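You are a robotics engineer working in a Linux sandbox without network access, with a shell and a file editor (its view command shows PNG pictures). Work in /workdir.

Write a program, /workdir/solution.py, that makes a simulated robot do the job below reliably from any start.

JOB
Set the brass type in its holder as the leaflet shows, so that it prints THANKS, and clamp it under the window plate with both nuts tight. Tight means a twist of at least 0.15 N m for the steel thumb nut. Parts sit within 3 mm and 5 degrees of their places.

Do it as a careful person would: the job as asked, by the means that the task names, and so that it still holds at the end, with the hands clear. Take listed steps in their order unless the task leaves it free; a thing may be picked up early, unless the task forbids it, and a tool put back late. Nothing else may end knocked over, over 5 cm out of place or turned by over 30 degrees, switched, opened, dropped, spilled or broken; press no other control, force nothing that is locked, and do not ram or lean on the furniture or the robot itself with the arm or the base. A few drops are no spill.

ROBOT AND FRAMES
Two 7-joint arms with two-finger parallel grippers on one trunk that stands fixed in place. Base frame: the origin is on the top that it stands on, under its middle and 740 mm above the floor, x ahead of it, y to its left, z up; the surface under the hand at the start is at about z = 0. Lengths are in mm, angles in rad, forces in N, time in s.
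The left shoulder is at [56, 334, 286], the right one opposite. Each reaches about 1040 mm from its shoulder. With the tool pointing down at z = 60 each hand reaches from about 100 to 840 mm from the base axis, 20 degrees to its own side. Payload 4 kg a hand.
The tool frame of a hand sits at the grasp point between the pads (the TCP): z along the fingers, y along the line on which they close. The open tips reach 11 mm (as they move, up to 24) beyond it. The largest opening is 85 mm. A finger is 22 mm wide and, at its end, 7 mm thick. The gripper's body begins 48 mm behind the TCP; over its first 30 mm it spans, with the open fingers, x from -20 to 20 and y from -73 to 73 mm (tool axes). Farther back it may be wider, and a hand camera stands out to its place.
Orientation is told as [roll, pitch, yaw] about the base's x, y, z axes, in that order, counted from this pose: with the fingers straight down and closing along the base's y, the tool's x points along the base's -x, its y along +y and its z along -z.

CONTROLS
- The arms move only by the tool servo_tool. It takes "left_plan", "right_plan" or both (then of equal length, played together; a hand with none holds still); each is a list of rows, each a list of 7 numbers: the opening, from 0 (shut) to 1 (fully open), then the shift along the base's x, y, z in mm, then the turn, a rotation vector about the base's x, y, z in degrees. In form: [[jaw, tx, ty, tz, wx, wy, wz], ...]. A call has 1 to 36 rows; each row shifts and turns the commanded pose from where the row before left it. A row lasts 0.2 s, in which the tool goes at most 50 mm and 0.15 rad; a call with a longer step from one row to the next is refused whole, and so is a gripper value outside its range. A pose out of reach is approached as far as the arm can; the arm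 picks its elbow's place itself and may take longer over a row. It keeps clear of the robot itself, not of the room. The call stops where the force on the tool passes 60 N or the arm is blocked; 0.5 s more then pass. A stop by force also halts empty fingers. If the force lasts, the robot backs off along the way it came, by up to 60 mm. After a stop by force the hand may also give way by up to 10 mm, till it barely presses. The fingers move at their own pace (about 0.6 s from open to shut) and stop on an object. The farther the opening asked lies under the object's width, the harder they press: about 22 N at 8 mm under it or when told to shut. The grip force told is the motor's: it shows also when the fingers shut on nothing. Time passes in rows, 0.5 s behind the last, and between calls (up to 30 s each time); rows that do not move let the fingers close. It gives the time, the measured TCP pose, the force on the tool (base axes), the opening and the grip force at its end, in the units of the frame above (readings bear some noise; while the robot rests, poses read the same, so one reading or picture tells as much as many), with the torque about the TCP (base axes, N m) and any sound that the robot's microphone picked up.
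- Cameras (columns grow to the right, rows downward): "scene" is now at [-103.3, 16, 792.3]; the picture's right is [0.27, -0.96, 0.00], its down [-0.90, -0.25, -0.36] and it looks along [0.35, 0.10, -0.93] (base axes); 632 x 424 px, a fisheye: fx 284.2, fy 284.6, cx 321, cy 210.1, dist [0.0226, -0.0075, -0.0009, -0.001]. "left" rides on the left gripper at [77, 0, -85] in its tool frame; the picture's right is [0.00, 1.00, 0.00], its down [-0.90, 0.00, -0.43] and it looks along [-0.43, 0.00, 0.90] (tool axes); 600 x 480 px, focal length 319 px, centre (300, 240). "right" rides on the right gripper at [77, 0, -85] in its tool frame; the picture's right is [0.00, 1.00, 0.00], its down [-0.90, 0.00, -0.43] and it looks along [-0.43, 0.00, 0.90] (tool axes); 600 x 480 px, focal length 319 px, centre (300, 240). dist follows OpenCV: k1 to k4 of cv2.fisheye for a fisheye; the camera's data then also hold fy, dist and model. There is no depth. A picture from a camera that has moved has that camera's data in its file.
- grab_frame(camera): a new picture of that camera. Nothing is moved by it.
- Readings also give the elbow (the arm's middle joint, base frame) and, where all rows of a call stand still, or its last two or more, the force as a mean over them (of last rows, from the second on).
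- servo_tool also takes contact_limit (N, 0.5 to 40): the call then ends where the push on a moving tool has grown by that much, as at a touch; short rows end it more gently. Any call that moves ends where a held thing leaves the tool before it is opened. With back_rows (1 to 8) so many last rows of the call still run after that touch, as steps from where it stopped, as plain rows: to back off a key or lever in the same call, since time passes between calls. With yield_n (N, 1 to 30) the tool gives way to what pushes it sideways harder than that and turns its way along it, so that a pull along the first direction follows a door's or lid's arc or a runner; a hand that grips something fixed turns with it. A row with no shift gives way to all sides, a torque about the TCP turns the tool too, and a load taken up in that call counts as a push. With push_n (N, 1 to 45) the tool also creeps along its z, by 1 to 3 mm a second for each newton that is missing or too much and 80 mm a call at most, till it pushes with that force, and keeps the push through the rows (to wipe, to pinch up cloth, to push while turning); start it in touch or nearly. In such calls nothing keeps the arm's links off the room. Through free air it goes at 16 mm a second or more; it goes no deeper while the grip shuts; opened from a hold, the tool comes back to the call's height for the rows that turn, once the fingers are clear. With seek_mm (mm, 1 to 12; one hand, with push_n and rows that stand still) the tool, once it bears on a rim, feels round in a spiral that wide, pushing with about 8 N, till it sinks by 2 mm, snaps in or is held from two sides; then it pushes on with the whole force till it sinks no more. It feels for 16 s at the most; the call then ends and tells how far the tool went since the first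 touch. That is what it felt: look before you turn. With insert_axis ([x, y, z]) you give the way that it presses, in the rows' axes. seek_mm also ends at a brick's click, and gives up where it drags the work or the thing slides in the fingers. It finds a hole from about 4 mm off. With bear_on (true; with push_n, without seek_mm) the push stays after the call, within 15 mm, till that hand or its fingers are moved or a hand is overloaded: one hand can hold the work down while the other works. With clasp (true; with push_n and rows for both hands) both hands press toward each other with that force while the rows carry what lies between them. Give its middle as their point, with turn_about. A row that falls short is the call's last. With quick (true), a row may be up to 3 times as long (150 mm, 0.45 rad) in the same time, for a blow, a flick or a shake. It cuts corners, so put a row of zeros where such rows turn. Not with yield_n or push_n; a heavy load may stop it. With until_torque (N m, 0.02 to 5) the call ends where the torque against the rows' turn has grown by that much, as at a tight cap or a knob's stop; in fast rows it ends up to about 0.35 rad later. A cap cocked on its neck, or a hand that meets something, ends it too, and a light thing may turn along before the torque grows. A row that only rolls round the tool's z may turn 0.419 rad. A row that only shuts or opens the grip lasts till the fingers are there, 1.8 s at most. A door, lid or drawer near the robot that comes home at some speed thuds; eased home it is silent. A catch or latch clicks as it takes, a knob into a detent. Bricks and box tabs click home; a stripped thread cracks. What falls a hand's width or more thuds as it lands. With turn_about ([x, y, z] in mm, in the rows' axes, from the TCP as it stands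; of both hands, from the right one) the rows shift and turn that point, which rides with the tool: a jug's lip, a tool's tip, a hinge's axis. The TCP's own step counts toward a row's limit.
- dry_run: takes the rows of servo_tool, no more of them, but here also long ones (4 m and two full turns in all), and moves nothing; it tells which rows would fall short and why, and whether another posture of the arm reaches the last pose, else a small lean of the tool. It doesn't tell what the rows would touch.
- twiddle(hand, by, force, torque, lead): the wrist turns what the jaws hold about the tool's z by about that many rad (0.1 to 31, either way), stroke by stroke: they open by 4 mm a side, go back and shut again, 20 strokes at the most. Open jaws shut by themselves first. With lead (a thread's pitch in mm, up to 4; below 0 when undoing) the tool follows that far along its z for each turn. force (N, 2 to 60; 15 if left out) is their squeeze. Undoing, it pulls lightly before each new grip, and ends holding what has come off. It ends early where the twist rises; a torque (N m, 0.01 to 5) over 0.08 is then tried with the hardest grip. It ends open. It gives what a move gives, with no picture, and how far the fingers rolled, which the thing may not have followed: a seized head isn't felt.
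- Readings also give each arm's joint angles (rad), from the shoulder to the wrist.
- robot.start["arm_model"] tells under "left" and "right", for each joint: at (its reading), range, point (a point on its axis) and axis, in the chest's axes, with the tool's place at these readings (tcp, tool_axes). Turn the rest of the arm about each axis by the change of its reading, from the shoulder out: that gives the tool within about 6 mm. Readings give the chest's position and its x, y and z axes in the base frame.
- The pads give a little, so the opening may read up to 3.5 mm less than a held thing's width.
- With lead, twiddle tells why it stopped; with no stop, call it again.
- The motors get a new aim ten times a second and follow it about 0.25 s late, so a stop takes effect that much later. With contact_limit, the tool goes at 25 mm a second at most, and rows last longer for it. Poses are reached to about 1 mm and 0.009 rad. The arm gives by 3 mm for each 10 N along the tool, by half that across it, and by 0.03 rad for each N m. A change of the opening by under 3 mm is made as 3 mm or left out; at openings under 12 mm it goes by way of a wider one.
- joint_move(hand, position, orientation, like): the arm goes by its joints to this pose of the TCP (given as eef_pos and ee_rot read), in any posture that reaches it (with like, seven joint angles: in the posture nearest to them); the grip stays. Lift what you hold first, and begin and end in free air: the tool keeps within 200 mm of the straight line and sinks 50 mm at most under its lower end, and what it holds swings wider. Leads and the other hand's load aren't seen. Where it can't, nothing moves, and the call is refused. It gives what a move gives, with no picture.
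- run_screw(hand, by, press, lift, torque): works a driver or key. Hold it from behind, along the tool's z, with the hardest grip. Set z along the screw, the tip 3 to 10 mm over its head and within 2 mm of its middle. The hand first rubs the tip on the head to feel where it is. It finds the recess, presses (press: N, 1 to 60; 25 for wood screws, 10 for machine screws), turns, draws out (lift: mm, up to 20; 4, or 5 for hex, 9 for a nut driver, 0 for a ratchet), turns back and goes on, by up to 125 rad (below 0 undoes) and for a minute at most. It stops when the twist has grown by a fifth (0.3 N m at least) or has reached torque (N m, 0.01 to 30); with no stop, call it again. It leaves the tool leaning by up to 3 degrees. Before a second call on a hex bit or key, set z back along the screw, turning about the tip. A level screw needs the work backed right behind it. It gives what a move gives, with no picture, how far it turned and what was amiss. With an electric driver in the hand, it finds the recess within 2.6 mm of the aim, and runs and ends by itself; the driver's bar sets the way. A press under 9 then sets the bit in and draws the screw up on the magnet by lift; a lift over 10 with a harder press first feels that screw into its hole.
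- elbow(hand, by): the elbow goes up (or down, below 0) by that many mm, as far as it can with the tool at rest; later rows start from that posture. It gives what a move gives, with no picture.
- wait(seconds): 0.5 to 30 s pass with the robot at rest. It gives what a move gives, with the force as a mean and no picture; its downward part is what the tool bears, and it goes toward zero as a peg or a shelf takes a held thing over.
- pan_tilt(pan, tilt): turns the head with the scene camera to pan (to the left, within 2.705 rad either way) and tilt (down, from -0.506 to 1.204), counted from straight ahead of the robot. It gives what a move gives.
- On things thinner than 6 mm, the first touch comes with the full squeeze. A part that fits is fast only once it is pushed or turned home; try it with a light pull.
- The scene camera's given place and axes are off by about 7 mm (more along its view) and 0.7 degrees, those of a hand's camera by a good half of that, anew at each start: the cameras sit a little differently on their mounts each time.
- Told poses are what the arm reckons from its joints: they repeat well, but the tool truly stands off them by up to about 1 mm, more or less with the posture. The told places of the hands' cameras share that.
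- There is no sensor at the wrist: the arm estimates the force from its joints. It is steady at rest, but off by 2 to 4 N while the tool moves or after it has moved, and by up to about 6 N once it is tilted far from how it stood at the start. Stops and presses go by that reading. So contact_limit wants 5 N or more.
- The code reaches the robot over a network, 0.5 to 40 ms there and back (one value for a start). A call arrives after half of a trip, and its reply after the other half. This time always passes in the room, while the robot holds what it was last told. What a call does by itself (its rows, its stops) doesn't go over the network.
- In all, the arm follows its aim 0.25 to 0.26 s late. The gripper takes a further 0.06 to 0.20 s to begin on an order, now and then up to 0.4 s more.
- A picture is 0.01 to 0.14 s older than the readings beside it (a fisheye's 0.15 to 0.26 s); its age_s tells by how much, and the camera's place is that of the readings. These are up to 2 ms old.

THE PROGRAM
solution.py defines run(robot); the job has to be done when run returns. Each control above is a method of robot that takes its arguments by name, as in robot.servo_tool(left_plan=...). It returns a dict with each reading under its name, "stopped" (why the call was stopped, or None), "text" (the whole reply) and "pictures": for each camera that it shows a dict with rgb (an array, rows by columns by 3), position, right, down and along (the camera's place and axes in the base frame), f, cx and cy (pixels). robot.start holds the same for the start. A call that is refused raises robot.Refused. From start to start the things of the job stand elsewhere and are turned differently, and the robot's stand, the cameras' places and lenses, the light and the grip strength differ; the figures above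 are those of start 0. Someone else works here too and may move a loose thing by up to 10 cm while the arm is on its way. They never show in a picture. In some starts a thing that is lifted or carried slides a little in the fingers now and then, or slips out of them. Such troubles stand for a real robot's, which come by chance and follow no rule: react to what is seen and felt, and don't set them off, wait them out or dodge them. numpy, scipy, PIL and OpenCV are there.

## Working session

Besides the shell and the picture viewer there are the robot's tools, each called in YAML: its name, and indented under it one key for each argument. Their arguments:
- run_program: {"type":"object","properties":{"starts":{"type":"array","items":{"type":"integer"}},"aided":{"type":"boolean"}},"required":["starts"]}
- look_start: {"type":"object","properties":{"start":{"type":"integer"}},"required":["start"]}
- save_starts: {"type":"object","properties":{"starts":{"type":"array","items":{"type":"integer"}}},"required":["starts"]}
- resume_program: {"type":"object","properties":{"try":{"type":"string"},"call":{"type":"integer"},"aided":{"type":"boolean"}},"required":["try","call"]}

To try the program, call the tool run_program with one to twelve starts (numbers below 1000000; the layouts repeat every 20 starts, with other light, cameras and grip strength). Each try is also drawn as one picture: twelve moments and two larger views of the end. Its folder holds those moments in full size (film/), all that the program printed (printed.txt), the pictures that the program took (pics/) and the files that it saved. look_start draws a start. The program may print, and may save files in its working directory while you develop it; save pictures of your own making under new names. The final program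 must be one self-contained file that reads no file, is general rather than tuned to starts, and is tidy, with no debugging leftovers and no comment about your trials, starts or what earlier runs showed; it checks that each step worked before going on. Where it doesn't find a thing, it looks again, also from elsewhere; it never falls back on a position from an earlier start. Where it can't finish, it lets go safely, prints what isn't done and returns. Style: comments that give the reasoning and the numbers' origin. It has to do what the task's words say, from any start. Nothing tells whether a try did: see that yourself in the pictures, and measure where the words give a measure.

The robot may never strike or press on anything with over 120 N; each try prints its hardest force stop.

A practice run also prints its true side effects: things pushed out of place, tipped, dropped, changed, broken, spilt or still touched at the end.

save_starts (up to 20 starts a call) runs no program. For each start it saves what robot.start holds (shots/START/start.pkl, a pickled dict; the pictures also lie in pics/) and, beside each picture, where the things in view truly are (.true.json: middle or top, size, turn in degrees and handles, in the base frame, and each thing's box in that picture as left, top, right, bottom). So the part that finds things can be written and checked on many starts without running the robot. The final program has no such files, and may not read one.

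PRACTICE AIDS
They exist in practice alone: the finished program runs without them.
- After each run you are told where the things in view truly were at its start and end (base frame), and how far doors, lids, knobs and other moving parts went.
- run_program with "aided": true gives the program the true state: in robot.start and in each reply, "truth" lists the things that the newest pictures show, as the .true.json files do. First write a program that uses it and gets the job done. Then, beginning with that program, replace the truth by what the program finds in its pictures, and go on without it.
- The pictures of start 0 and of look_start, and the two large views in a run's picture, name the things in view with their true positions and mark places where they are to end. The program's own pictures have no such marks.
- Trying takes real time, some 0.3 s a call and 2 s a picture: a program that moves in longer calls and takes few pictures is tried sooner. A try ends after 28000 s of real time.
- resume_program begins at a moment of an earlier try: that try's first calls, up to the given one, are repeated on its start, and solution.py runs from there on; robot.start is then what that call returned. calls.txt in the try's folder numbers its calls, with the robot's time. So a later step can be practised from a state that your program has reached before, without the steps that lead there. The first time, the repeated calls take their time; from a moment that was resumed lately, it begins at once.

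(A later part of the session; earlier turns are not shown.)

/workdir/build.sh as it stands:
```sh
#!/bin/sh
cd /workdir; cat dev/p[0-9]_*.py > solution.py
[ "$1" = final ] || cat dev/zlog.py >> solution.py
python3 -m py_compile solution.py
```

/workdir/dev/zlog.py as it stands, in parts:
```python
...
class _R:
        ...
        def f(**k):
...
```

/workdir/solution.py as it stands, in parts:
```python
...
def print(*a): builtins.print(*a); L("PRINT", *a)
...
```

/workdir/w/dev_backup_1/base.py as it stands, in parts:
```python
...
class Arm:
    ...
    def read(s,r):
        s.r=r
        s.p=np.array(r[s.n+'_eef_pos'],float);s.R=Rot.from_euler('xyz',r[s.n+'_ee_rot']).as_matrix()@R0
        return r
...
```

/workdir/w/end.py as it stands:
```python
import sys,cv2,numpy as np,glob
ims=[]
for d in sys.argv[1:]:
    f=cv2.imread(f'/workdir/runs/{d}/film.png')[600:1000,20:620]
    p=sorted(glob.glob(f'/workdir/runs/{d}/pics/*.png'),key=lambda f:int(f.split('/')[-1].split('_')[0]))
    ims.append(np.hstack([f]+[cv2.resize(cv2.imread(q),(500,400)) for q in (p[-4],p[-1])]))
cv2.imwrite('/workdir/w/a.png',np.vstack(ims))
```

run_program:
  starts: [201,203,204,205,210,212,218,219,228,234,240,251]

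```text
start 201: the program ran to its end; ended at 1271 s after 568 calls; force stops 0; side effects: none; picture: runs/031_start201/film.png
truly, at the start (base frame, mm): type holder middle [225.0, -22.0, 24.0], turned -89.0 degrees; brass letter t type middle [334.0, 101.0, 20.0], turned 105.0 degrees; brass letter h type middle [138.0, 59.0, 20.0], turned -26.0 degrees; brass letter a type middle [250.0, 273.0, 20.0], turned -144.0 degrees; brass letter n type middle [300.0, 187.0, 20.0], turned -90.0 degrees; brass letter k type middle [272.0, 11.0, 20.0], turned -178.0 degrees; brass letter s type middle [236.0, 147.0, 20.0], turned -91.0 degrees; window plate middle [338.0, -109.0, 21.0], turned -89.0 degrees; steel thumb nut middle [158.0, 115.0, 13.0], turned 164.0 degrees; steel thumb nut middle [402.0, -68.0, 13.0], turned 141.0 degrees; stamp leaflet middle [564.0, -28.0, 133.0], turned -92.0 degrees; type project board middle [280.0, -21.0, 9.0], turned -89.0 degrees; brass letter y type middle [366.0, 166.0, 20.0], turned -87.0 degrees; floral paper pad middle [569.0, 520.0, 14.0], turned -97.0 degrees; script paper pad middle [574.0, 525.0, 5.0], turned -86.0 degrees; brass letter l type middle [171.0, 167.0, 20.0], turned -84.0 degrees
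truly, at the end (base frame, mm): type holder middle [225.0, -22.0, 24.0], turned -89.0 degrees; brass letter t type middle [227.0, -76.0, 30.0], turned -89.0 degrees; brass letter h type middle [226.0, -55.0, 30.0], turned -89.0 degrees; brass letter a type middle [226.0, -33.0, 30.0], turned -89.0 degrees; brass letter n type middle [225.0, -10.0, 30.0], turned -89.0 degrees; brass letter k type middle [225.0, 11.0, 30.0], turned -89.0 degrees; brass letter s type middle [224.0, 31.0, 30.0], turned -88.0 degrees; window plate middle [226.0, -23.0, 28.0], turned -88.0 degrees; steel thumb nut middle [223.0, 79.0, 35.0], turned 66.0 degrees; steel thumb nut middle [228.0, -123.0, 35.0], turned 0.0 degrees
While trying to set the S: the S has slipped out of the fingers.
While trying to put the first nut on: the nut has slipped out of the fingers.
While trying to put the first nut on: the nut has slipped out of the fingers.
Done: THANKS is set and clamped.

start 203: the program ran to its end; ended at 1289 s after 600 calls; force stops 0; side effects: none; picture: runs/031_start203/film.png
truly, at the start (base frame, mm): type holder middle [283.0, 7.0, 24.0], turned 91.0 degrees; brass letter t type middle [299.0, 203.0, 20.0], turned -138.0 degrees; brass letter h type middle [143.0, 59.0, 12.0], turned 111.0 degrees; brass letter a type middle [355.0, 276.0, 20.0], turned -111.0 degrees; brass letter n type middle [405.0, 124.0, 20.0], turned 26.0 degrees; brass letter k type middle [343.0, -93.0, 20.0], turned 180.0 degrees; brass letter s type middle [458.0, 268.0, 20.0], turned 2.0 degrees; window plate middle [394.0, -55.0, 21.0], turned -90.0 degrees; steel thumb nut middle [155.0, -38.0, 5.0], turned 105.0 degrees; steel thumb nut middle [459.0, -98.0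, 13.0], turned 49.0 degrees; stamp leaflet middle [607.0, 73.0, 133.0], turned -89.0 degrees; type project board middle [339.0, 35.0, 9.0], turned -90.0 degrees; brass letter y type middle [429.0, 220.0, 20.0], turned -89.0 degrees; floral paper pad middle [619.0, 570.0, 14.0], turned -97.0 degrees; script paper pad middle [624.0, 575.0, 5.0], turned -86.0 degrees; brass letter l type middle [234.0, 226.0, 20.0], turned -86.0 degrees
truly, at the end (base frame, mm): type holder middle [283.0, 7.0, 24.0], turned 90.0 degrees; brass letter t type middle [282.0, 60.0, 30.0], turned 90.0 degrees; brass letter h type middle [282.0, 40.0, 30.0], turned 90.0 degrees; brass letter a type middle [283.0, 17.0, 30.0], turned 91.0 degrees; brass letter n type middle [283.0, -5.0, 30.0], turned 91.0 degrees; brass letter k type middle [283.0, -27.0, 30.0], turned 91.0 degrees; brass letter s type middle [283.0, -47.0, 30.0], turned 90.0 degrees; window plate middle [283.0, 7.0, 28.0], turned -90.0 degrees; steel thumb nut middle [282.0, 108.0, 35.0], turned -179.0 degrees; steel thumb nut middle [284.0, -94.0, 35.0], turned 133.0 degrees
While trying to set the H: the H has slipped out of the fingers.
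While trying to set the N: the N has slipped out of the fingers.
While trying to set the N: the N has slipped out of the fingers.
Done: THANKS is set and clamped.

start 204: the program ran to its end; ended at 1230 s after 572 calls; force stops 0; side effects: none; picture: runs/031_start204/film.png
truly, at the start (base frame, mm): type holder middle [284.0, -15.0, 24.0], turned -90.0 degrees; brass letter t type middle [427.0, 66.0, 20.0], turned 26.0 degrees; brass letter h type middle [218.0, -80.0, 20.0], turned 33.0 degrees; brass letter a type middle [347.0, 272.0, 20.0], turned -103.0 degrees; brass letter n type middle [371.0, 97.0, 20.0], turned -105.0 degrees; brass letter k type middle [320.0, -181.0, 20.0], turned 131.0 degrees; brass letter s type middle [299.0, 154.0, 20.0], turned -93.0 degrees; window plate middle [394.0, -105.0, 21.0], turned -90.0 degrees; steel thumb nut middle [147.0, -98.0, 5.0], turned 0.0 degrees; steel thumb nut middle [338.0, -88.0, 13.0], turned 28.0 degrees; brass letter y type middle [429.0, 170.0, 20.0], turned -89.0 degrees; stamp leaflet middle [611.0, -45.0, 133.0], turned -90.0 degrees; brass letter l type middle [234.0, 176.0, 20.0], turned -86.0 degrees; type project board middle [339.0, -15.0, 9.0], turned -90.0 degrees
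truly, at the end (base frame, mm): type holder middle [284.0, -15.0, 24.0], turned -90.0 degrees; brass letter t type middle [284.0, -68.0, 30.0], turned -90.0 degrees; brass letter h type middle [284.0, -48.0, 30.0], turned 90.0 degrees; brass letter a type middle [284.0, -26.0, 30.0], turned -90.0 degrees; brass letter n type middle [284.0, -3.0, 30.0], turned -90.0 degrees; brass letter k type middle [284.0, 18.0, 30.0], turned -90.0 degrees; brass letter s type middle [284.0, 39.0, 30.0], turned -90.0 degrees; window plate middle [284.0, -15.0, 28.0], turned -90.0 degrees; steel thumb nut middle [284.0, 86.0, 35.0], turned -101.0 degrees; steel thumb nut middle [284.0, -116.0, 35.0], turned -67.0 degrees
While trying to set the H: the fingers have not got the H.
While trying to set the A: the A has slipped out of the fingers.
Done: THANKS is set and clamped.

start 205: the program ran to its end; ended at 1334 s after 645 calls; force stops 0; side effects: none; picture: runs/031_start205/film.png
truly, at the start (base frame, mm): type holder middle [234.0, -65.0, 24.0], turned -90.0 degrees; brass letter t type middle [436.0, -45.0, 20.0], turned 103.0 degrees; brass letter a type middle [384.0, 161.0, 20.0], turned 87.0 degrees; brass letter n type middle [374.0, 79.0, 20.0], turned -51.0 degrees; brass letter k type middle [416.0, -189.0, 20.0], turned -45.0 degrees; brass letter s type middle [288.0, 212.0, 20.0], turned -83.0 degrees; window plate middle [344.0, -155.0, 21.0], turned -90.0 degrees; steel thumb nut middle [64.0, -162.0, 5.0], turned 30.0 degrees; steel thumb nut middle [427.0, -117.0, 13.0], turned -65.0 degrees; stamp leaflet middle [570.0, -55.0, 133.0], turned -89.0 degrees; brass letter y type middle [379.0, 120.0, 20.0], turned -89.0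 degrees; type project board middle [289.0, -65.0, 9.0], turned -90.0 degrees; brass letter l type middle [184.0, 126.0, 20.0], turned -86.0 degrees
truly, at the end (base frame, mm): type holder middle [234.0, -65.0, 24.0], turned -90.0 degrees; brass letter t type middle [234.0, -118.0, 30.0], turned -90.0 degrees; brass letter h type middle [234.0, -97.0, 30.0], turned 90.0 degrees; brass letter a type middle [234.0, -75.0, 30.0], turned -89.0 degrees; brass letter n type middle [233.0, -52.0, 30.0], turned -89.0 degrees; brass letter k type middle [234.0, -31.0, 30.0], turned -89.0 degrees; brass letter s type middle [233.0, -10.0, 30.0], turned -89.0 degrees; window plate middle [234.0, -64.0, 28.0], turned -90.0 degrees; steel thumb nut middle [234.0, -166.0, 35.0], turned 3.0 degrees; steel thumb nut middle [233.0, 36.0, 35.0], turned -171.0 degrees
While trying to set the H: the H has slipped out of the fingers.
While trying to set the N: the N has slipped out of the fingers.
Done: THANKS is set and clamped.

start 210: the program ran to its end; ended at 1100 s after 508 calls; force stops 0; side effects: none; picture: runs/031_start210/film.png
truly, at the start (base frame, mm): type holder middle [237.0, 42.0, 24.0], turned -91.0 degrees; brass letter t type middle [437.0, 171.0, 20.0], turned -162.0 degrees; brass letter h type middle [169.0, 164.0, 20.0], turned -26.0 degrees; brass letter a type middle [365.0, 283.0, 20.0], turned -82.0 degrees; brass letter n type middle [320.0, 248.0, 20.0], turned -92.0 degrees; brass letter k type middle [336.0, 168.0, 20.0], turned -60.0 degrees; brass letter s type middle [240.0, 297.0, 20.0], turned 67.0 degrees; window plate middle [345.0, -49.0, 21.0], turned -91.0 degrees; steel thumb nut middle [159.0, 33.0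, 13.0], turned -89.0 degrees; steel thumb nut middle [255.0, -116.0, 13.0], turned -63.0 degrees; stamp leaflet middle [568.0, 71.0, 133.0], turned -90.0 degrees; type project board middle [292.0, 41.0, 9.0], turned -91.0 degrees; brass letter y type middle [384.0, 225.0, 20.0], turned -90.0 degrees; floral paper pad middle [569.0, 570.0, 14.0], turned -97.0 degrees; script paper pad middle [574.0, 575.0, 5.0], turned -86.0 degrees; brass letter l type middle [189.0, 234.0, 20.0], turned -87.0 degrees
truly, at the end (base frame, mm): type holder middle [237.0, 42.0, 24.0], turned -91.0 degrees; brass letter t type middle [235.0, -11.0, 30.0], turned -91.0 degrees; brass letter h type middle [237.0, 10.0, 30.0], turned -91.0 degrees; brass letter a type middle [237.0, 32.0, 30.0], turned -91.0 degrees; brass letter n type middle [237.0, 54.0, 30.0], turned -91.0 degrees; brass letter k type middle [237.0, 76.0, 30.0], turned -91.0 degrees; brass letter s type middle [237.0, 95.0, 30.0], turned 89.0 degrees; window plate middle [237.0, 43.0, 28.0], turned -91.0 degrees; steel thumb nut middle [239.0, 143.0, 35.0], turned 170.0 degrees; steel thumb nut middle [235.0, -59.0, 35.0], turned -166.0 degrees
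While trying to set the T: the T has slipped out of the fingers.
While trying to set the H: the H has slipped out of the fingers.
While trying to set the N: the N has slipped out of the fingers.
Done: THANKS is set and clamped.

start 212: the program ran to its end; ended at 1212 s after 505 calls; force stops 0; side effects: none; picture: runs/031_start212/film.png
truly, at the start (base frame, mm): type holder middle [234.0, -65.0, 24.0], turned -90.0 degrees; brass letter t type middle [410.0, -70.0, 20.0], turned -114.0 degrees; brass letter h type middle [20.0, 205.0, 12.0], turned 132.0 degrees; brass letter a type middle [317.0, 224.0, 20.0], turned -62.0 degrees; brass letter n type middle [388.0, 56.0, 20.0], turned 147.0 degrees; brass letter k type middle [392.0, -2.0, 20.0], turned 89.0 degrees; brass letter s type middle [244.0, 144.0, 20.0], turned 140.0 degrees; window plate middle [344.0, -155.0, 21.0], turned -90.0 degrees; steel thumb nut middle [172.0, -198.0, 13.0], turned -46.0 degrees; steel thumb nut middle [432.0, -202.0, 13.0], turned -137.0 degrees; stamp leaflet middle [564.0, -65.0, 133.0], turned -90.0 degrees; brass letter y type middle [379.0, 120.0, 20.0], turned -89.0 degrees; type project board middle [289.0, -65.0, 9.0], turned -90.0 degrees; floral paper pad middle [569.0, 470.0, 14.0], turned -97.0 degrees; script paper pad middle [574.0, 475.0, 5.0], turned -86.0 degrees; brass letter l type middle [184.0, 126.0, 20.0], turned -86.0 degrees
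truly, at the end (base frame, mm): type holder middle [234.0, -65.0, 24.0], turned -90.0 degrees; brass letter t type middle [233.0, -118.0, 30.0], turned -90.0 degrees; brass letter h type middle [234.0, -97.0, 30.0], turned -90.0 degrees; brass letter a type middle [234.0, -74.0, 30.0], turned -90.0 degrees; brass letter n type middle [234.0, -52.0, 30.0], turned 90.0 degrees; brass letter k type middle [234.0, -30.0, 30.0], turned -90.0 degrees; brass letter s type middle [233.0, -10.0, 30.0], turned 90.0 degrees; window plate middle [234.0, -64.0, 28.0], turned -90.0 degrees; steel thumb nut middle [234.0, -166.0, 35.0], turned -146.0 degrees; steel thumb nut middle [233.0, 36.0, 35.0], turned 122.0 degrees
While trying to set the H: the left hand has no clear way.
Done: THANKS is set and clamped.

start 218: the program ran to its end; ended at 1055 s after 459 calls; force stops 0; side effects: none; picture: runs/031_start218/film.png
truly, at the start (base frame, mm): type holder middle [234.0, -55.0, 24.0], turned -89.0 degrees; brass letter t type middle [430.0, -150.0, 20.0], turned 71.0 degrees; brass letter h type middle [173.0, 292.0, 20.0], turned -167.0 degrees; brass letter a type middle [354.0, 189.0, 20.0], turned 172.0 degrees; brass letter n type middle [433.0, 109.0, 20.0], turned 145.0 degrees; brass letter k type middle [350.0, 29.0, 20.0], turned -130.0 degrees; brass letter s type middle [284.0, 225.0, 20.0], turned -166.0 degrees; window plate middle [346.0, -143.0, 21.0], turned -89.0 degrees; steel thumb nut middle [68.0, -237.0, 5.0], turned -85.0 degrees; steel thumb nut middle [274.0, -224.0, 13.0], turned -83.0 degrees; stamp leaflet middle [564.0, -65.0, 133.0], turned -90.0 degrees; brass letter y type middle [375.0, 133.0, 20.0],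 turned -88.0 degrees; type project board middle [289.0, -54.0, 9.0], turned -89.0 degrees; brass letter l type middle [180.0, 135.0, 20.0], turned -84.0 degrees; floral paper pad middle [569.0, 470.0, 14.0], turned -97.0 degrees; script paper pad middle [574.0, 475.0, 5.0], turned -86.0 degrees
truly, at the end (base frame, mm): type holder middle [234.0, -55.0, 24.0], turned -89.0 degrees; brass letter t type middle [236.0, -109.0, 30.0], turned -89.0 degrees; brass letter h type middle [235.0, -88.0, 30.0], turned -89.0 degrees; brass letter a type middle [234.0, -66.0, 30.0], turned -89.0 degrees; brass letter n type middle [234.0, -43.0, 30.0], turned 91.0 degrees; brass letter k type middle [233.0, -21.0, 30.0], turned -89.0 degrees; brass letter s type middle [233.0, -1.0, 30.0], turned -89.0 degrees; window plate middle [234.0, -55.0, 28.0], turned -89.0 degrees; steel thumb nut middle [232.0, 46.0, 35.0], turned -97.0 degrees; steel thumb nut middle [237.0, -156.0, 35.0], turned -176.0 degrees
Done: THANKS is set and clamped.

start 219: the program ran to its end; ended at 1081 s after 482 calls; force stops 0; side effects: none; picture: runs/031_start219/film.png
truly, at the start (base frame, mm): type holder middle [234.0, -115.0, 24.0], turned -90.0 degrees; brass letter t type middle [411.0, -120.0, 20.0], turned 105.0 degrees; brass letter h type middle [95.0, -39.0, 12.0], turned -24.0 degrees; brass letter a type middle [369.0, 139.0, 20.0], turned 34.0 degrees; brass letter n type middle [314.0, 92.0, 20.0], turned -91.0 degrees; brass letter k type middle [326.0, -42.0, 20.0], turned -113.0 degrees; brass letter s type middle [293.0, 205.0, 20.0], turned -58.0 degrees; window plate middle [344.0, -205.0, 21.0], turned -90.0 degrees; steel thumb nut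 middle [76.0, -246.0, 5.0], turned 144.0 degrees; steel thumb nut middle [398.0, -292.0, 13.0], turned 92.0 degrees; stamp leaflet middle [555.0, -127.0, 133.0], turned -89.0 degrees; brass letter y type middle [379.0, 70.0, 20.0], turned -89.0 degrees; type project board middle [289.0, -115.0, 9.0], turned -90.0 degrees; lace bobbin middle [594.0, -675.0, 45.0], turned 90.0 degrees
truly, at the end (base frame, mm): type holder middle [233.0, -115.0, 24.0], turned -90.0 degrees; brass letter t type middle [234.0, -168.0, 30.0], turned -89.0 degrees; brass letter h type middle [234.0, -147.0, 30.0], turned 90.0 degrees; brass letter a type middle [234.0, -125.0, 30.0], turned -90.0 degrees; brass letter n type middle [234.0, -102.0, 30.0], turned -90.0 degrees; brass letter k type middle [234.0, -81.0, 30.0], turned -90.0 degrees; brass letter s type middle [234.0, -60.0, 30.0], turned -90.0 degrees; window plate middle [234.0, -114.0, 28.0], turned -90.0 degrees; steel thumb nut middle [234.0, -216.0, 35.0], turned 130.0 degrees; steel thumb nut middle [233.0, -14.0, 35.0], turned -12.0 degrees
Done: THANKS is set and clamped.

start 228: the program ran to its end; ended at 1344 s after 576 calls; force stops 0; side effects: none; picture: runs/031_start228/film.png
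truly, at the start (base frame, mm): type holder middle [292.0, 67.0, 24.0], turned -2.0 degrees; brass letter t type middle [503.0, -24.0, 10.0], turned 1.0 degrees; brass letter h type middle [31.0, 150.0, 12.0], turned -76.0 degrees; brass letter a type middle [356.0, 258.0, 20.0], turned 58.0 degrees; brass letter n type middle [321.0, -84.0, 20.0], turned 96.0 degrees; brass letter k type middle [479.0, 79.0, 20.0], turned -179.0 degrees; brass letter s type middle [450.0, 225.0, 20.0], turned 110.0 degrees; window plate middle [394.0, -105.0, 21.0], turned -90.0 degrees; steel thumb nut middle [185.0, -207.0, 11.0], turned -26.0 degrees; steel thumb nut middle [336.0, 11.0, 13.0], turned 96.0 degrees; brass letter y type middle [429.0, 170.0, 20.0], turned -89.0 degrees; stamp leaflet middle [614.0, -15.0, 133.0], turned -90.0 degrees; type project board middle [339.0, -15.0, 9.0], turned -90.0 degrees; brass letter l type middle [234.0, 176.0, 20.0], turned -86.0 degrees; floral paper pad middle [619.0, 520.0, 14.0], turned -97.0 degrees; script paper pad middle [624.0, 525.0, 5.0], turned -86.0 degrees
truly, at the end (base frame, mm): type holder middle [291.0, 67.0, 24.0], turned -2.0 degrees; brass letter t type middle [345.0, 65.0, 30.0], turned -2.0 degrees; brass letter h type middle [324.0, 66.0, 30.0], turned 178.0 degrees; brass letter a type middle [302.0, 67.0, 30.0], turned -2.0 degrees; brass letter n type middle [280.0, 68.0, 30.0], turned 178.0 degrees; brass letter k type middle [258.0, 68.0, 30.0], turned -3.0 degrees; brass letter s type middle [237.0, 70.0, 30.0], turned 178.0 degrees; window plate middle [292.0, 68.0, 28.0], turned -2.0 degrees; steel thumb nut middle [191.0, 72.0, 35.0], turned 73.0 degrees; steel thumb nut middle [392.0,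 63.0, 35.0], turned 83.0 degrees
Done: THANKS is set and clamped.

start 234: the program ran to its end; ended at 1392 s after 641 calls; force stops 0; side effects: none; picture: runs/031_start234/film.png
truly, at the start (base frame, mm): type holder middle [279.0, -1.0, 24.0], turned -77.0 degrees; brass letter t type middle [473.0, 46.0, 20.0], turned 127.0 degrees; brass letter h type middle [166.0, 252.0, 11.0], turned 178.0 degrees; brass letter a type middle [410.0, 252.0, 20.0], turned -48.0 degrees; brass letter n type middle [488.0, 138.0, 20.0], turned 161.0 degrees; brass letter k type middle [480.0, -29.0, 20.0], turned -107.0 degrees; brass letter s type middle [479.0, 214.0, 20.0], turned -51.0 degrees; window plate middle [394.0, -105.0, 21.0], turned -90.0 degrees; steel thumb nut middle [261.0, -269.0, 13.0], turned -61.0 degrees; steel thumb nut middle [483.0, -128.0, 13.0], turned 99.0 degrees; floral paper pad middle [619.0, 520.0, 14.0], turned -97.0 degrees; script paper pad middle [624.0, 525.0, 5.0], turned -86.0 degrees; brass letter y type middle [429.0, 170.0, 20.0], turned -89.0 degrees; type project board middle [339.0, -15.0, 9.0], turned -90.0 degrees; stamp leaflet middle [614.0, -15.0, 133.0], turned -90.0 degrees; brass letter l type middle [234.0, 176.0, 20.0], turned -86.0 degrees
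truly, at the end (base frame, mm): type holder middle [279.0, -1.0, 24.0], turned -77.0 degrees; brass letter t type middle [292.0, -53.0, 30.0], turned -77.0 degrees; brass letter h type middle [287.0, -33.0, 30.0], turned -77.0 degrees; brass letter a type middle [282.0, -11.0, 30.0], turned -77.0 degrees; brass letter n type middle [277.0, 11.0, 30.0], turned 103.0 degrees; brass letter k type middle [272.0, 32.0, 30.0], turned -77.0 degrees; brass letter s type middle [267.0, 52.0, 30.0], turned -77.0 degrees; window plate middle [280.0, -1.0, 28.0], turned -77.0 degrees; steel thumb nut middle [257.0, 98.0, 35.0], turned 14.0 degrees
While trying to set the H: the fingers have not got the type.
Done: THANKS is set and clamped.

start 240: the program ran to its end; ended at 1081 s after 457 calls; force stops 0; side effects: none; picture: runs/031_start240/film.png
truly, at the start (base frame, mm): type holder middle [242.0, 14.0, 24.0], turned -90.0 degrees; brass letter t type middle [319.0, 180.0, 20.0], turned -102.0 degrees; brass letter h type middle [139.0, 41.0, 17.0], turned 126.0 degrees; brass letter a type middle [322.0, 279.0, 20.0], turned -46.0 degrees; brass letter n type middle [356.0, 66.0, 20.0], turned -95.0 degrees; brass letter k type middle [339.0, 127.0, 20.0], turned -178.0 degrees; brass letter s type middle [260.0, 343.0, 20.0], turned -144.0 degrees; window plate middle [352.0, -76.0, 21.0], turned -90.0 degrees; steel thumb nut middle [181.0, -138.0, 13.0], turned 71.0 degrees; steel thumb nut middle [261.0, -136.0, 13.0], turned 62.0 degrees; brass letter y type middle [385.0, 200.0, 20.0], turned -89.0 degrees; stamp leaflet middle [564.0, 35.0, 133.0], turned -90.0 degrees; type project board middle [297.0, 14.0, 9.0], turned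 -90.0 degrees; floral paper pad middle [569.0, 570.0, 14.0], turned -97.0 degrees; script paper pad middle [574.0, 575.0, 5.0], turned -86.0 degrees; brass letter l type middle [190.0, 204.0, 20.0], turned -85.0 degrees
truly, at the end (base frame, mm): type holder middle [241.0, 14.0, 24.0], turned -90.0 degrees; brass letter t type middle [242.0, -39.0, 30.0], turned -90.0 degrees; brass letter h type middle [241.0, -19.0, 30.0], turned -90.0 degrees; brass letter a type middle [241.0, 3.0, 30.0], turned -90.0 degrees; brass letter n type middle [241.0, 26.0, 30.0], turned -90.0 degrees; brass letter k type middle [241.0, 48.0, 30.0], turned -90.0 degrees; brass letter s type middle [241.0, 68.0, 30.0], turned -90.0 degrees; window plate middle [241.0, 14.0, 28.0], turned -90.0 degrees; steel thumb nut middle [240.0, 115.0, 35.0], turned -33.0 degrees; steel thumb nut middle [241.0, -87.0, 35.0], turned 45.0 degrees
Done: THANKS is set and clamped.

start 251: the program ran to its end; ended at 1319 s after 562 calls; force stops 0; side effects: none; picture: runs/031_start251/film.png
truly, at the start (base frame, mm): type holder middle [226.0, -34.0, 24.0], turned -90.0 degrees; brass letter t type middle [338.0, 39.0, 20.0], turned 158.0 degrees; brass letter h type middle [171.0, 285.0, 20.0], turned 33.0 degrees; brass letter a type middle [240.0, 234.0, 20.0], turned -179.0 degrees; brass letter n type middle [420.0, 95.0, 20.0], turned 110.0 degrees; brass letter k type middle [453.0, -51.0, 10.0], turned 169.0 degrees; brass letter s type middle [354.0, 208.0, 20.0], turned 54.0 degrees; window plate middle [337.0, -123.0, 21.0], turned -90.0 degrees; steel thumb nut middle [86.0, -133.0, 5.0], turned 117.0 degrees; steel thumb nut middle [279.0, 25.0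, 13.0], turned -2.0 degrees; stamp leaflet middle [569.0, -34.0, 133.0], turned -90.0 degrees; type project board middle [281.0, -34.0, 9.0], turned -90.0 degrees; brass letter y type middle [369.0, 152.0, 20.0], turned -88.0 degrees; brass letter l type middle [174.0, 156.0, 20.0], turned -85.0 degrees
truly, at the end (base frame, mm): type holder middle [226.0, -34.0, 24.0], turned -90.0 degrees; brass letter t type middle [226.0, -88.0, 30.0], turned -90.0 degrees; brass letter h type middle [226.0, -67.0, 30.0], turned 90.0 degrees; brass letter a type middle [226.0, -44.0, 30.0], turned -89.0 degrees; brass letter n type middle [226.0, -22.0, 30.0], turned 90.0 degrees; brass letter k type middle [226.0, 0.0, 30.0], turned -90.0 degrees; brass letter s type middle [225.0, 20.0, 30.0], turned 90.0 degrees; window plate middle [226.0, -33.0, 28.0], turned -89.0 degrees; steel thumb nut middle [226.0, -135.0, 35.0], turned 11.0 degrees; steel thumb nut middle [225.0, 67.0, 35.0], turned -108.0 degrees
While trying to set the K: the type is not where it was.
Done: THANKS is set and clamped.
```

```bash
cd /workdir; cat dev/build.sh; ls dev; ls runs | tail -15; wc -l solution.py dev/p*.py; tail -8 dev/p0_*.py; echo ------; head -8 dev/p1_*.py
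```

```text
base.py
cases.py
collect.py
crop.py
ed.py
exp1.py
exp_base.py
fake.py
geo.py
lay.py
lib.py
m1.py
m2.py
m3.py
m4.py
m5.py
m6.py
m7.py
m8.py
m9.py
mont.py
p0_head.py
p1_parts.py
p2_kin.py
p3_fit.py
p4_find.py
p5_recognise.py
p6_hand.py
p7_bench.py
p8_job.py
t1.py
t2.py
t3.py
t4.py
t5.py
t6.py
t7.py
t8.py
t9.py
x_drop.py
x_flip.py
x_jm.py
zlog.py
030_start142
030_start151
030_start154
031_start201
031_start203
031_start204
031_start205
031_start210
031_start212
031_start218
031_start219
031_start228
031_start234
031_start240
031_start251
  1885 solution.py
   125 dev/p0_head.py
   191 dev/p1_parts.py
    47 dev/p2_kin.py
   183 dev/p3_fit.py
   138 dev/p4_find.py
   133 dev/p5_recognise.py
   379 dev/p6_hand.py
   260 dev/p7_bench.py
   330 dev/p8_job.py
  3671 total
def box_hides(extent, eye, points):
    """Which of the lines from the eye to these points pass through a box."""
    rays = points - eye
    reach = (extent[:, None] - eye) / np.where(abs(rays) < 1e-9, 1e-9, rays)
    enter, leave = reach.min(0).max(1), reach.max(0).min(1)
    return (enter < leave) & (enter < 1) & (leave > 0)


------


# ---------------------------------------------------------------- the parts
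# Their sizes were measured by fitting edges in close pictures from several sides. Each part has its own axes,
# with z up. A type's and a nut's origin is its middle; that of the others is the middle of the top face.

WORD = "THANKS"
BOARD_TOP = 8.0  # above the tablecat: dev/build.sh: No such file or directory
```

```bash
cd /workdir; python3 w/end.py 031_start234 2>&1 | tail -3 || (cd dev && python3 w/end.py 031_start234); ls w dev/w 2>/dev/null | head -50
```

```text
w:
a.png
b.png
c.png
c1.pkl
c1.py
d3.npy
dev_backup_1
e.py
e1.py
end.py
fits.pkl
g1.py
g2.py
glyph.pkl
j1.py
j2.py
mkdrop.py
mounts.pkl
n1.py
n2.py
n3.py
n4.py
n5.py
n6.py
n7.py
nutc.pkl
o1.txt
o2.txt
p5.bak
pl1.py
pl_0_1.png
pl_6_1.png
pl_7_1.png
pl_7_10.png
pl_7_2.png
pl_7_3.png
pl_7_8.png
pl_7_9.png
q.py
r1.py
r2.py
r3.py
r_neg.txt
r_neg2.txt
r_nut.txt
rt.py
rt2.py
s1.py
s2.py
```

```bash
cd /workdir; cat build.sh; cat w/end.py; cat dev/zlog.py
```

```text
#!/bin/sh
cd /workdir; cat dev/p[0-9]_*.py > solution.py
[ "$1" = final ] || cat dev/zlog.py >> solution.py
python3 -m py_compile solution.py
import sys,cv2,numpy as np,glob
ims=[]
for d in sys.argv[1:]:
    f=cv2.imread(f'/workdir/runs/{d}/film.png')[600:1000,20:620]
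    p=sorted(glob.glob(f'/workdir/runs/{d}/pics/*.png'),key=lambda f:int(f.split('/')[-1].split('_')[0]))
    ims.append(np.hstack([f]+[cv2.resize(cv2.imread(q),(500,400)) for q in (p[-4],p[-1])]))
cv2.imwrite('/workdir/w/a.png',np.vstack(ims))


# ======== development only
import builtins, time as _time, traceback, pickle
np.set_printoptions(precision=2, suppress=True, linewidth=220)
_log = open("log.txt", "w"); _S = dict(n=0, pic=0, clock=0.0, depth=0, job=None, t0=_time.time(), dbg=0)
def L(*a): builtins.print(f"[{_S['n']:4d} {_S['clock']:6.0f} {_time.time()-_S['t0']:5.0f}]" + " " * _S['depth'], *a, file=_log, flush=True)
def print(*a): builtins.print(*a); L("PRINT", *a)
def six(P): return np.r_[P[:3, 3], rotation_vector(P @ turn(z=-heading(P)))[:2], heading(P)]
def _s(x):
    if isinstance(x, Thing): return f"{x.name}{six(x.pose)}"
    if isinstance(x, Hand): return x.name
    if isinstance(x, Grip): return f"grip{six(x.tool@DOWN)}w{x.width}"
    if isinstance(x, np.ndarray): return str(six(x if x[2, 2] > 0 else x @ DOWN) if x.shape == (4, 4) else x)
    if isinstance(x, (list, tuple)): return f"<{len(x)}>" if len(x) > 8 or (x and isinstance(x[0], View)) else "(" + ",".join(map(_s, x)) + ")"
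    if isinstance(x, float): return f"{x:.2f}"
    if isinstance(x, (View, Survey)) or callable(x): return "."
    return str(x)
def _wrap(cls, name):
    f = getattr(cls, name)
    def g(self, *a, **k):
        L(">", name, *map(_s, a)); _S['depth'] += 1
        try: r = f(self, *a, **k)
        finally: _S['depth'] -= 1
        if r is not None and not isinstance(r, (View, Survey)): L("<", name, _s(r))
        return r
    setattr(cls, name, g)
for _n in "survey set_up calibrate turn_holder_by_mark find_large_parts find_again examine find_types find_nuts find_stray take_stock recover confirm choose_grip pick_up lay_out sight_load lower_into set_type inspect_row lay_plate start_nut slack tighten get_clear".split():
    if hasattr(Job, _n): _wrap(Job, _n)
for _n in "take release put_down let_down screw wrench".split(): _wrap(Hand, _n)
_glide = Hand.glide
def glide(self, target, pace=20.0, feel=False):
    r = _glide(self, target, pace, feel); L("glide", _s(target), "miss", offset(target, self.pose), "TOUCH" if r else "", f"w{self.width}"); return r
Hand.glide = glide
_make = Trip.make
def make(self):
    n = _S['n']; t0 = _time.time(); r = _make(self)
    if not r or _S['n'] - n > 1 or self.overlap > 1: L("trip", self.hand.name, _s(self.stops[0]), _s(self.stops[1]), len(self.stops), "swings", _S['n'] - n, "overlap", self.overlap, r)
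    return r
Trip.make = make
_view = View.__init__
def view_init(self, *a):
    _view(self, *a); self.n = _S['n']; self.args = a
View.__init__ = view_init
def _draw(view, things, others):
    im = cv2.resize((255 * (view.image[:, :, ::-1] / 255.) ** .7).astype('u1'), None, fx=2, fy=2, interpolation=cv2.INTER_CUBIC)
    for t in things:
        p, u, n = sight(t, view, [o for o in others if o is not t])
        for q, ok in zip(u, distinct(u, n)): cv2.circle(im, tuple(np.round(((q + .5) * 2 - .5) * 16).astype(int)), 16, (0, 0, 255) if ok else (255, 128, 0), -1, cv2.LINE_AA, 4)
    return im
_fit = fit; _rec = recognise; _S['quiet'] = False; _FITS = []
def fit(things, views, spread, reaches=(6, 4, 3, 2, 2), others=(), riders=(), calibrate=False):
    before = [t.pose for t in things]; r = _fit(things, views, spread, reaches, others, riders, calibrate)
    if not _S['quiet']:
        for t, b, m in zip(things, before, r): L("fit", _s(t), "by", offset(b, t.pose), f"met {m:.2f}", "views", [v.n for v in views] if len(views) < 4 else len(views))
        if calibrate: L("mount", offset(np.eye(4), views[0].camera.mount))
        _FITS.append(dict(views=[v.n for v in views], things=[(t.name, b, t.pose) for t, b in zip(things, before)], others=[(t.name, t.pose) for t in others if t not in things], spread=spread, reaches=reaches, met=r, riders=[(t.name, t.pose) for t in riders]))
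    return r
def recognise(name, spot, views, others, ground):
    _S['quiet'] = True
    try: r = _rec(name, spot, views, others, ground)
    finally: _S['quiet'] = False
    L("recognise", [v.n for v in views], _s(r)); return r
_VIEWS = {}
_look = Hand.look
def look(self):
    v = _look(self); _VIEWS[v.n] = dict(hand=self.name, told=v.told, f=v.focal, centre=v.centre, tool=self.pose, width=self.width, truth=_S.get('truth'), load=self.load and (self.load.name, self.load.pose), bias=self.camera.bias)
    if self.load and _S.get('truth'):
        t = min(_S['truth'], key=lambda t: np.linalg.norm(t['centre'] - self.load.position)); L('TRUTH', t['name'], t['centre'], t['yaw'], t['tilt'], 'vs', _s(self.load))
    return v
Hand.look = look
_move = Job.move_holder
class _R:
    def __init__(s, r): s.r = r; s.start = r.start; s.Refused = r.Refused
    def __getattr__(s, name):
        def f(**k):
            _S['n'] += 1
            try: r = getattr(s.r, name)(**k)
            except s.r.Refused as e: L("REFUSED", name, str(e)[:200]); raise
            _S['clock'] = r.get('clock', _S['clock'])
            if name == 'grab_frame' and 'truth' in r: _S['truth'] = r['truth'] if isinstance(r['truth'], list) else r['truth']['things']
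            if name == 'twiddle': L('twiddle', {x: r[x] for x in r if x in ('stopped', 'fingers rolled', 'strokes')}, r['text'].split('clock')[0], r[k['hand'] + '_eef_pos'], r[k['hand'] + '_width'])
            elif name == 'dry_run':
                if 'no clear' in r['text']: L('dry', r['text'][-90:].replace('\n', ' '))
            elif r.get('stopped') and 'as much as was asked' not in r['stopped']: L("STOPPED", name, r['stopped'])
            for line in r.get('text', '').split('\n'):
                if 'sound' in line or 'heard' in line or 'thud' in line: L("SOUND", line)
            return r
        return f
_init = Job.__init__
def job_init(self, robot): _init(self, robot); _S['job'] = self
Job.__init__ = job_init
_run = run
def run(robot):
    try: _run(_R(robot))
    except Exception: L(traceback.format_exc()); builtins.print(traceback.format_exc()[-600:])
    j = _S['job']
    for t in j.obstacles()[5:]: L("END", _s(t), offset(j.holder.pose, t.pose) if j.holder and j.is_over_holder(t) else "")
    pickle.dump(dict(fits=_FITS, views=_VIEWS, cams={h.name: (h.camera.mount, h.camera.felt, h.camera.bias, h.camera.place) for h in j.hands}), open("dbg.pkl", "wb"))
```

View /workdir/w/a.png

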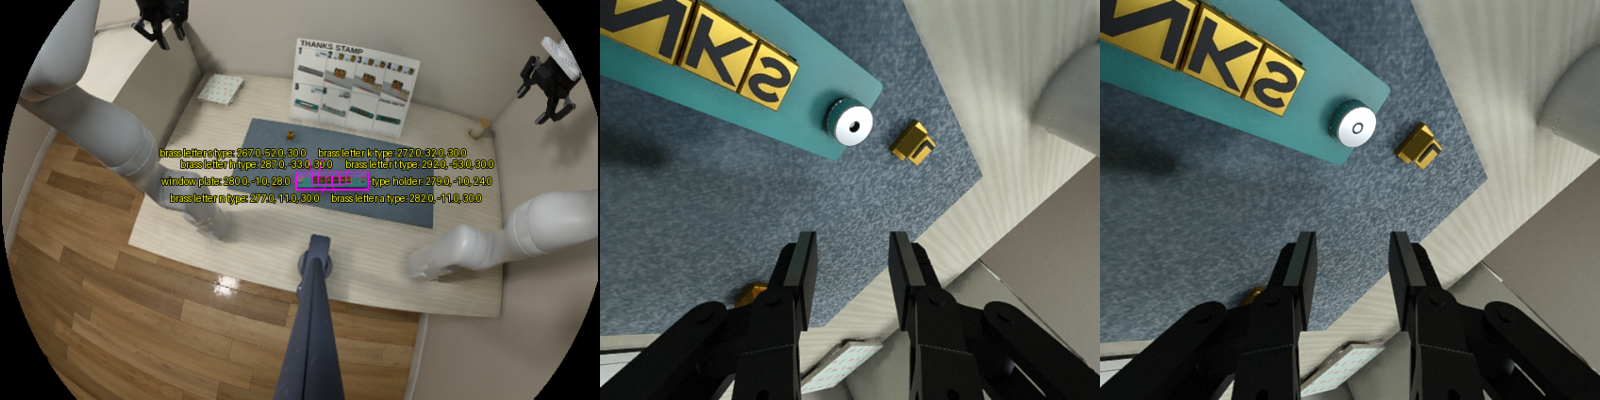

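```bash
cd /workdir; python3 - <<'E'
import re
s=open('dev/p1_parts.py').read()
open('dev/p1_parts.py','w').write(s.lstrip('\n'))
E
for f in dev/p[0-9]_*.py; do echo $f; head -c 60 $f | od -c | head -1; tail -c 6 $f | od -c | head -1; done
./build.sh final; wc -l solution.py; awk 'length>120' solution.py | wc -l; grep -n -i -E "open\(|pickle|truth|debug|todo|start [0-9]|trial" solution.py; python3 -m pyflakes solution.py 2>&1 | head; python3 - <<'E'
import re
s=open('/workdir/solution.py').read()
print([s[:m.start()].count('\n') for m in re.finditer(r'\n{4,}',s)])
E
grep -n -E "tighten|END|wrench" runs/031_start234/log.txt | tail -40
```

```text
dev/p0_head.py
0000000   "   "   "   S   e   t   s       t   h   e       b   r   a   s
0000000       0   )  \n  \n  \n
dev/p1_parts.py
0000000   #       -   -   -   -   -   -   -   -   -   -   -   -   -   -
0000000   T   H   )  \n  \n  \n
dev/p2_kin.py
0000000   M   A   S   T       =       b   o   x   (   (   -   6   0   ,
0000000   o   n   e  \n  \n  \n
dev/p3_fit.py
0000000  \n  \n   #       -   -   -   -   -   -   -   -   -   -   -   -
0000000   g   s   )   )   ]  \n
dev/p4_find.py
0000000  \n  \n   #       -   -   -   -   -   -   -   -   -   -   -   -
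0000000   n   o   w   n   )  \n
dev/p5_recognise.py
0000000  \n  \n   d   e   f       a   t   t   i   t   u   d   e   s   (
0000000       b   e   s   t  \n
dev/p6_hand.py
0000000  \n  \n   #       -   -   -   -   -   -   -   -   -   -   -   -
0000000   .   p   o   s   e  \n
dev/p7_bench.py
0000000  \n  \n   #       -   -   -   -   -   -   -   -   -   -   -   -
0000000   h   i   n   g   )  \n
dev/p8_job.py
0000000  \n  \n   #       -   -   -   -   -   -   -   -   -   -   -   -
0000000   e   d   .   "   )  \n
1784 solution.py
0
python3.13: No module named pyflakes
[358]
400:[ 433    842  1015] > tighten 1
418:[ 452    994  1263] > tighten 1
433:[ 472   1023  1293]  > wrench
456:[ 539   1127  1490]  < wrench False
459:[ 540   1128  1491] > tighten 1
472:[ 555   1150  1510]  > wrench
485:[ 591   1204  1610]  < wrench True
488:[ 592   1205  1611] > tighten -1
505:[ 609   1349  1839] > tighten -1
518:[ 625   1370  1859]  > wrench
524:[ 639   1386  1893]  < wrench True
529:[ 641   1392  1897] END board[339.46 -14.65   8.     0.     0.    90.11] 
530:[ 641   1392  1897] END leaflet[516.12 -14.65   0.     0.   -62.     0.  ] 
531:[ 641   1392  1897] END blocks[ 394.24 -104.87   23.      0.      0.    -89.99] 
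532:[ 641   1392  1897] END holder[279.51  -0.84  24.78   0.12  -0.03 -77.14] [ 0.  0.  0. -0.  0. -0.]
533:[ 641   1392  1897] END plate[279.97  -1.08  29.84  -0.05   0.08 -77.16] [ 0.32  0.4   5.06 -0.15 -0.14 -0.02]
534:[ 641   1392  1897] END T[291.82 -53.21  28.28   0.18  -0.28 -77.1 ] [53.79  0.35  3.61  0.25  0.    0.04]
535:[ 641   1392  1897] END N[277.32  10.39  28.7    0.09  -0.24 -76.89] [-11.44   0.37   3.9    0.2   -0.08   0.26]
536:[ 641   1392  1897] END Y[429.41 170.35  19.     0.     0.   -89.25] 
537:[ 641   1392  1897] END L[234.1  176.15  19.     0.     0.   -85.6 ] 
538:[ 641   1392  1897] END S[267.71  50.74  28.7    0.18  -0.12 -78.08] [-52.92  -0.02   3.82   0.1    0.04  -0.94]
539:[ 641   1392  1897] END A[282.33 -11.56  28.49   0.14  -0.23 -76.65] [11.07  0.37  3.73  0.19 -0.02  0.49]
540:[ 641   1392  1897] END nut[302.54 -99.99  34.56   0.36  -0.11 -76.92] [101.76   0.4    9.97   0.12   0.22   0.22]
541:[ 641   1392  1897] END nut[257.02  97.16  34.97   0.23  -0.04 -77.25] [-100.57   -0.11   10.      0.03    0.11   -0.11]
542:[ 641   1392  1897] END H[287.23 -33.16  28.48   0.17  -0.14 -76.9 ] [33.22  0.33  3.76  0.11  0.02  0.24]
543:[ 641   1392  1897] END K[271.9   31.86  28.76   0.02  -0.09 -76.86] [-33.58  -0.14   3.92   0.03  -0.11   0.28]
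```

```bash
cd /workdir; python3 - <<'E'
import glob,cv2,numpy as np
p=sorted(glob.glob('runs/031_start234/pics/*.png'),key=lambda f:int(f.split('/')[-1].split('_')[0]))
print(p[-12:])
ims=[cv2.resize(cv2.imread(q),(400,320)) for q in p[-12:]]
cv2.imwrite('w/a.png',np.vstack([np.hstack(ims[i:i+4]) for i in (0,4,8)]))
E
```

```text
['runs/031_start234/pics/502_left.png', 'runs/031_start234/pics/507_left.png', 'runs/031_start234/pics/512_left.png', 'runs/031_start234/pics/591_left.png', 'runs/031_start234/pics/595_left.png', 'runs/031_start234/pics/598_left.png', 'runs/031_start234/pics/644_left.png', 'runs/031_start234/pics/647_left.png', 'runs/031_start234/pics/650_left.png', 'runs/031_start234/pics/663_left.png', 'runs/031_start234/pics/667_left.png', 'runs/031_start234/pics/670_left.png']
```

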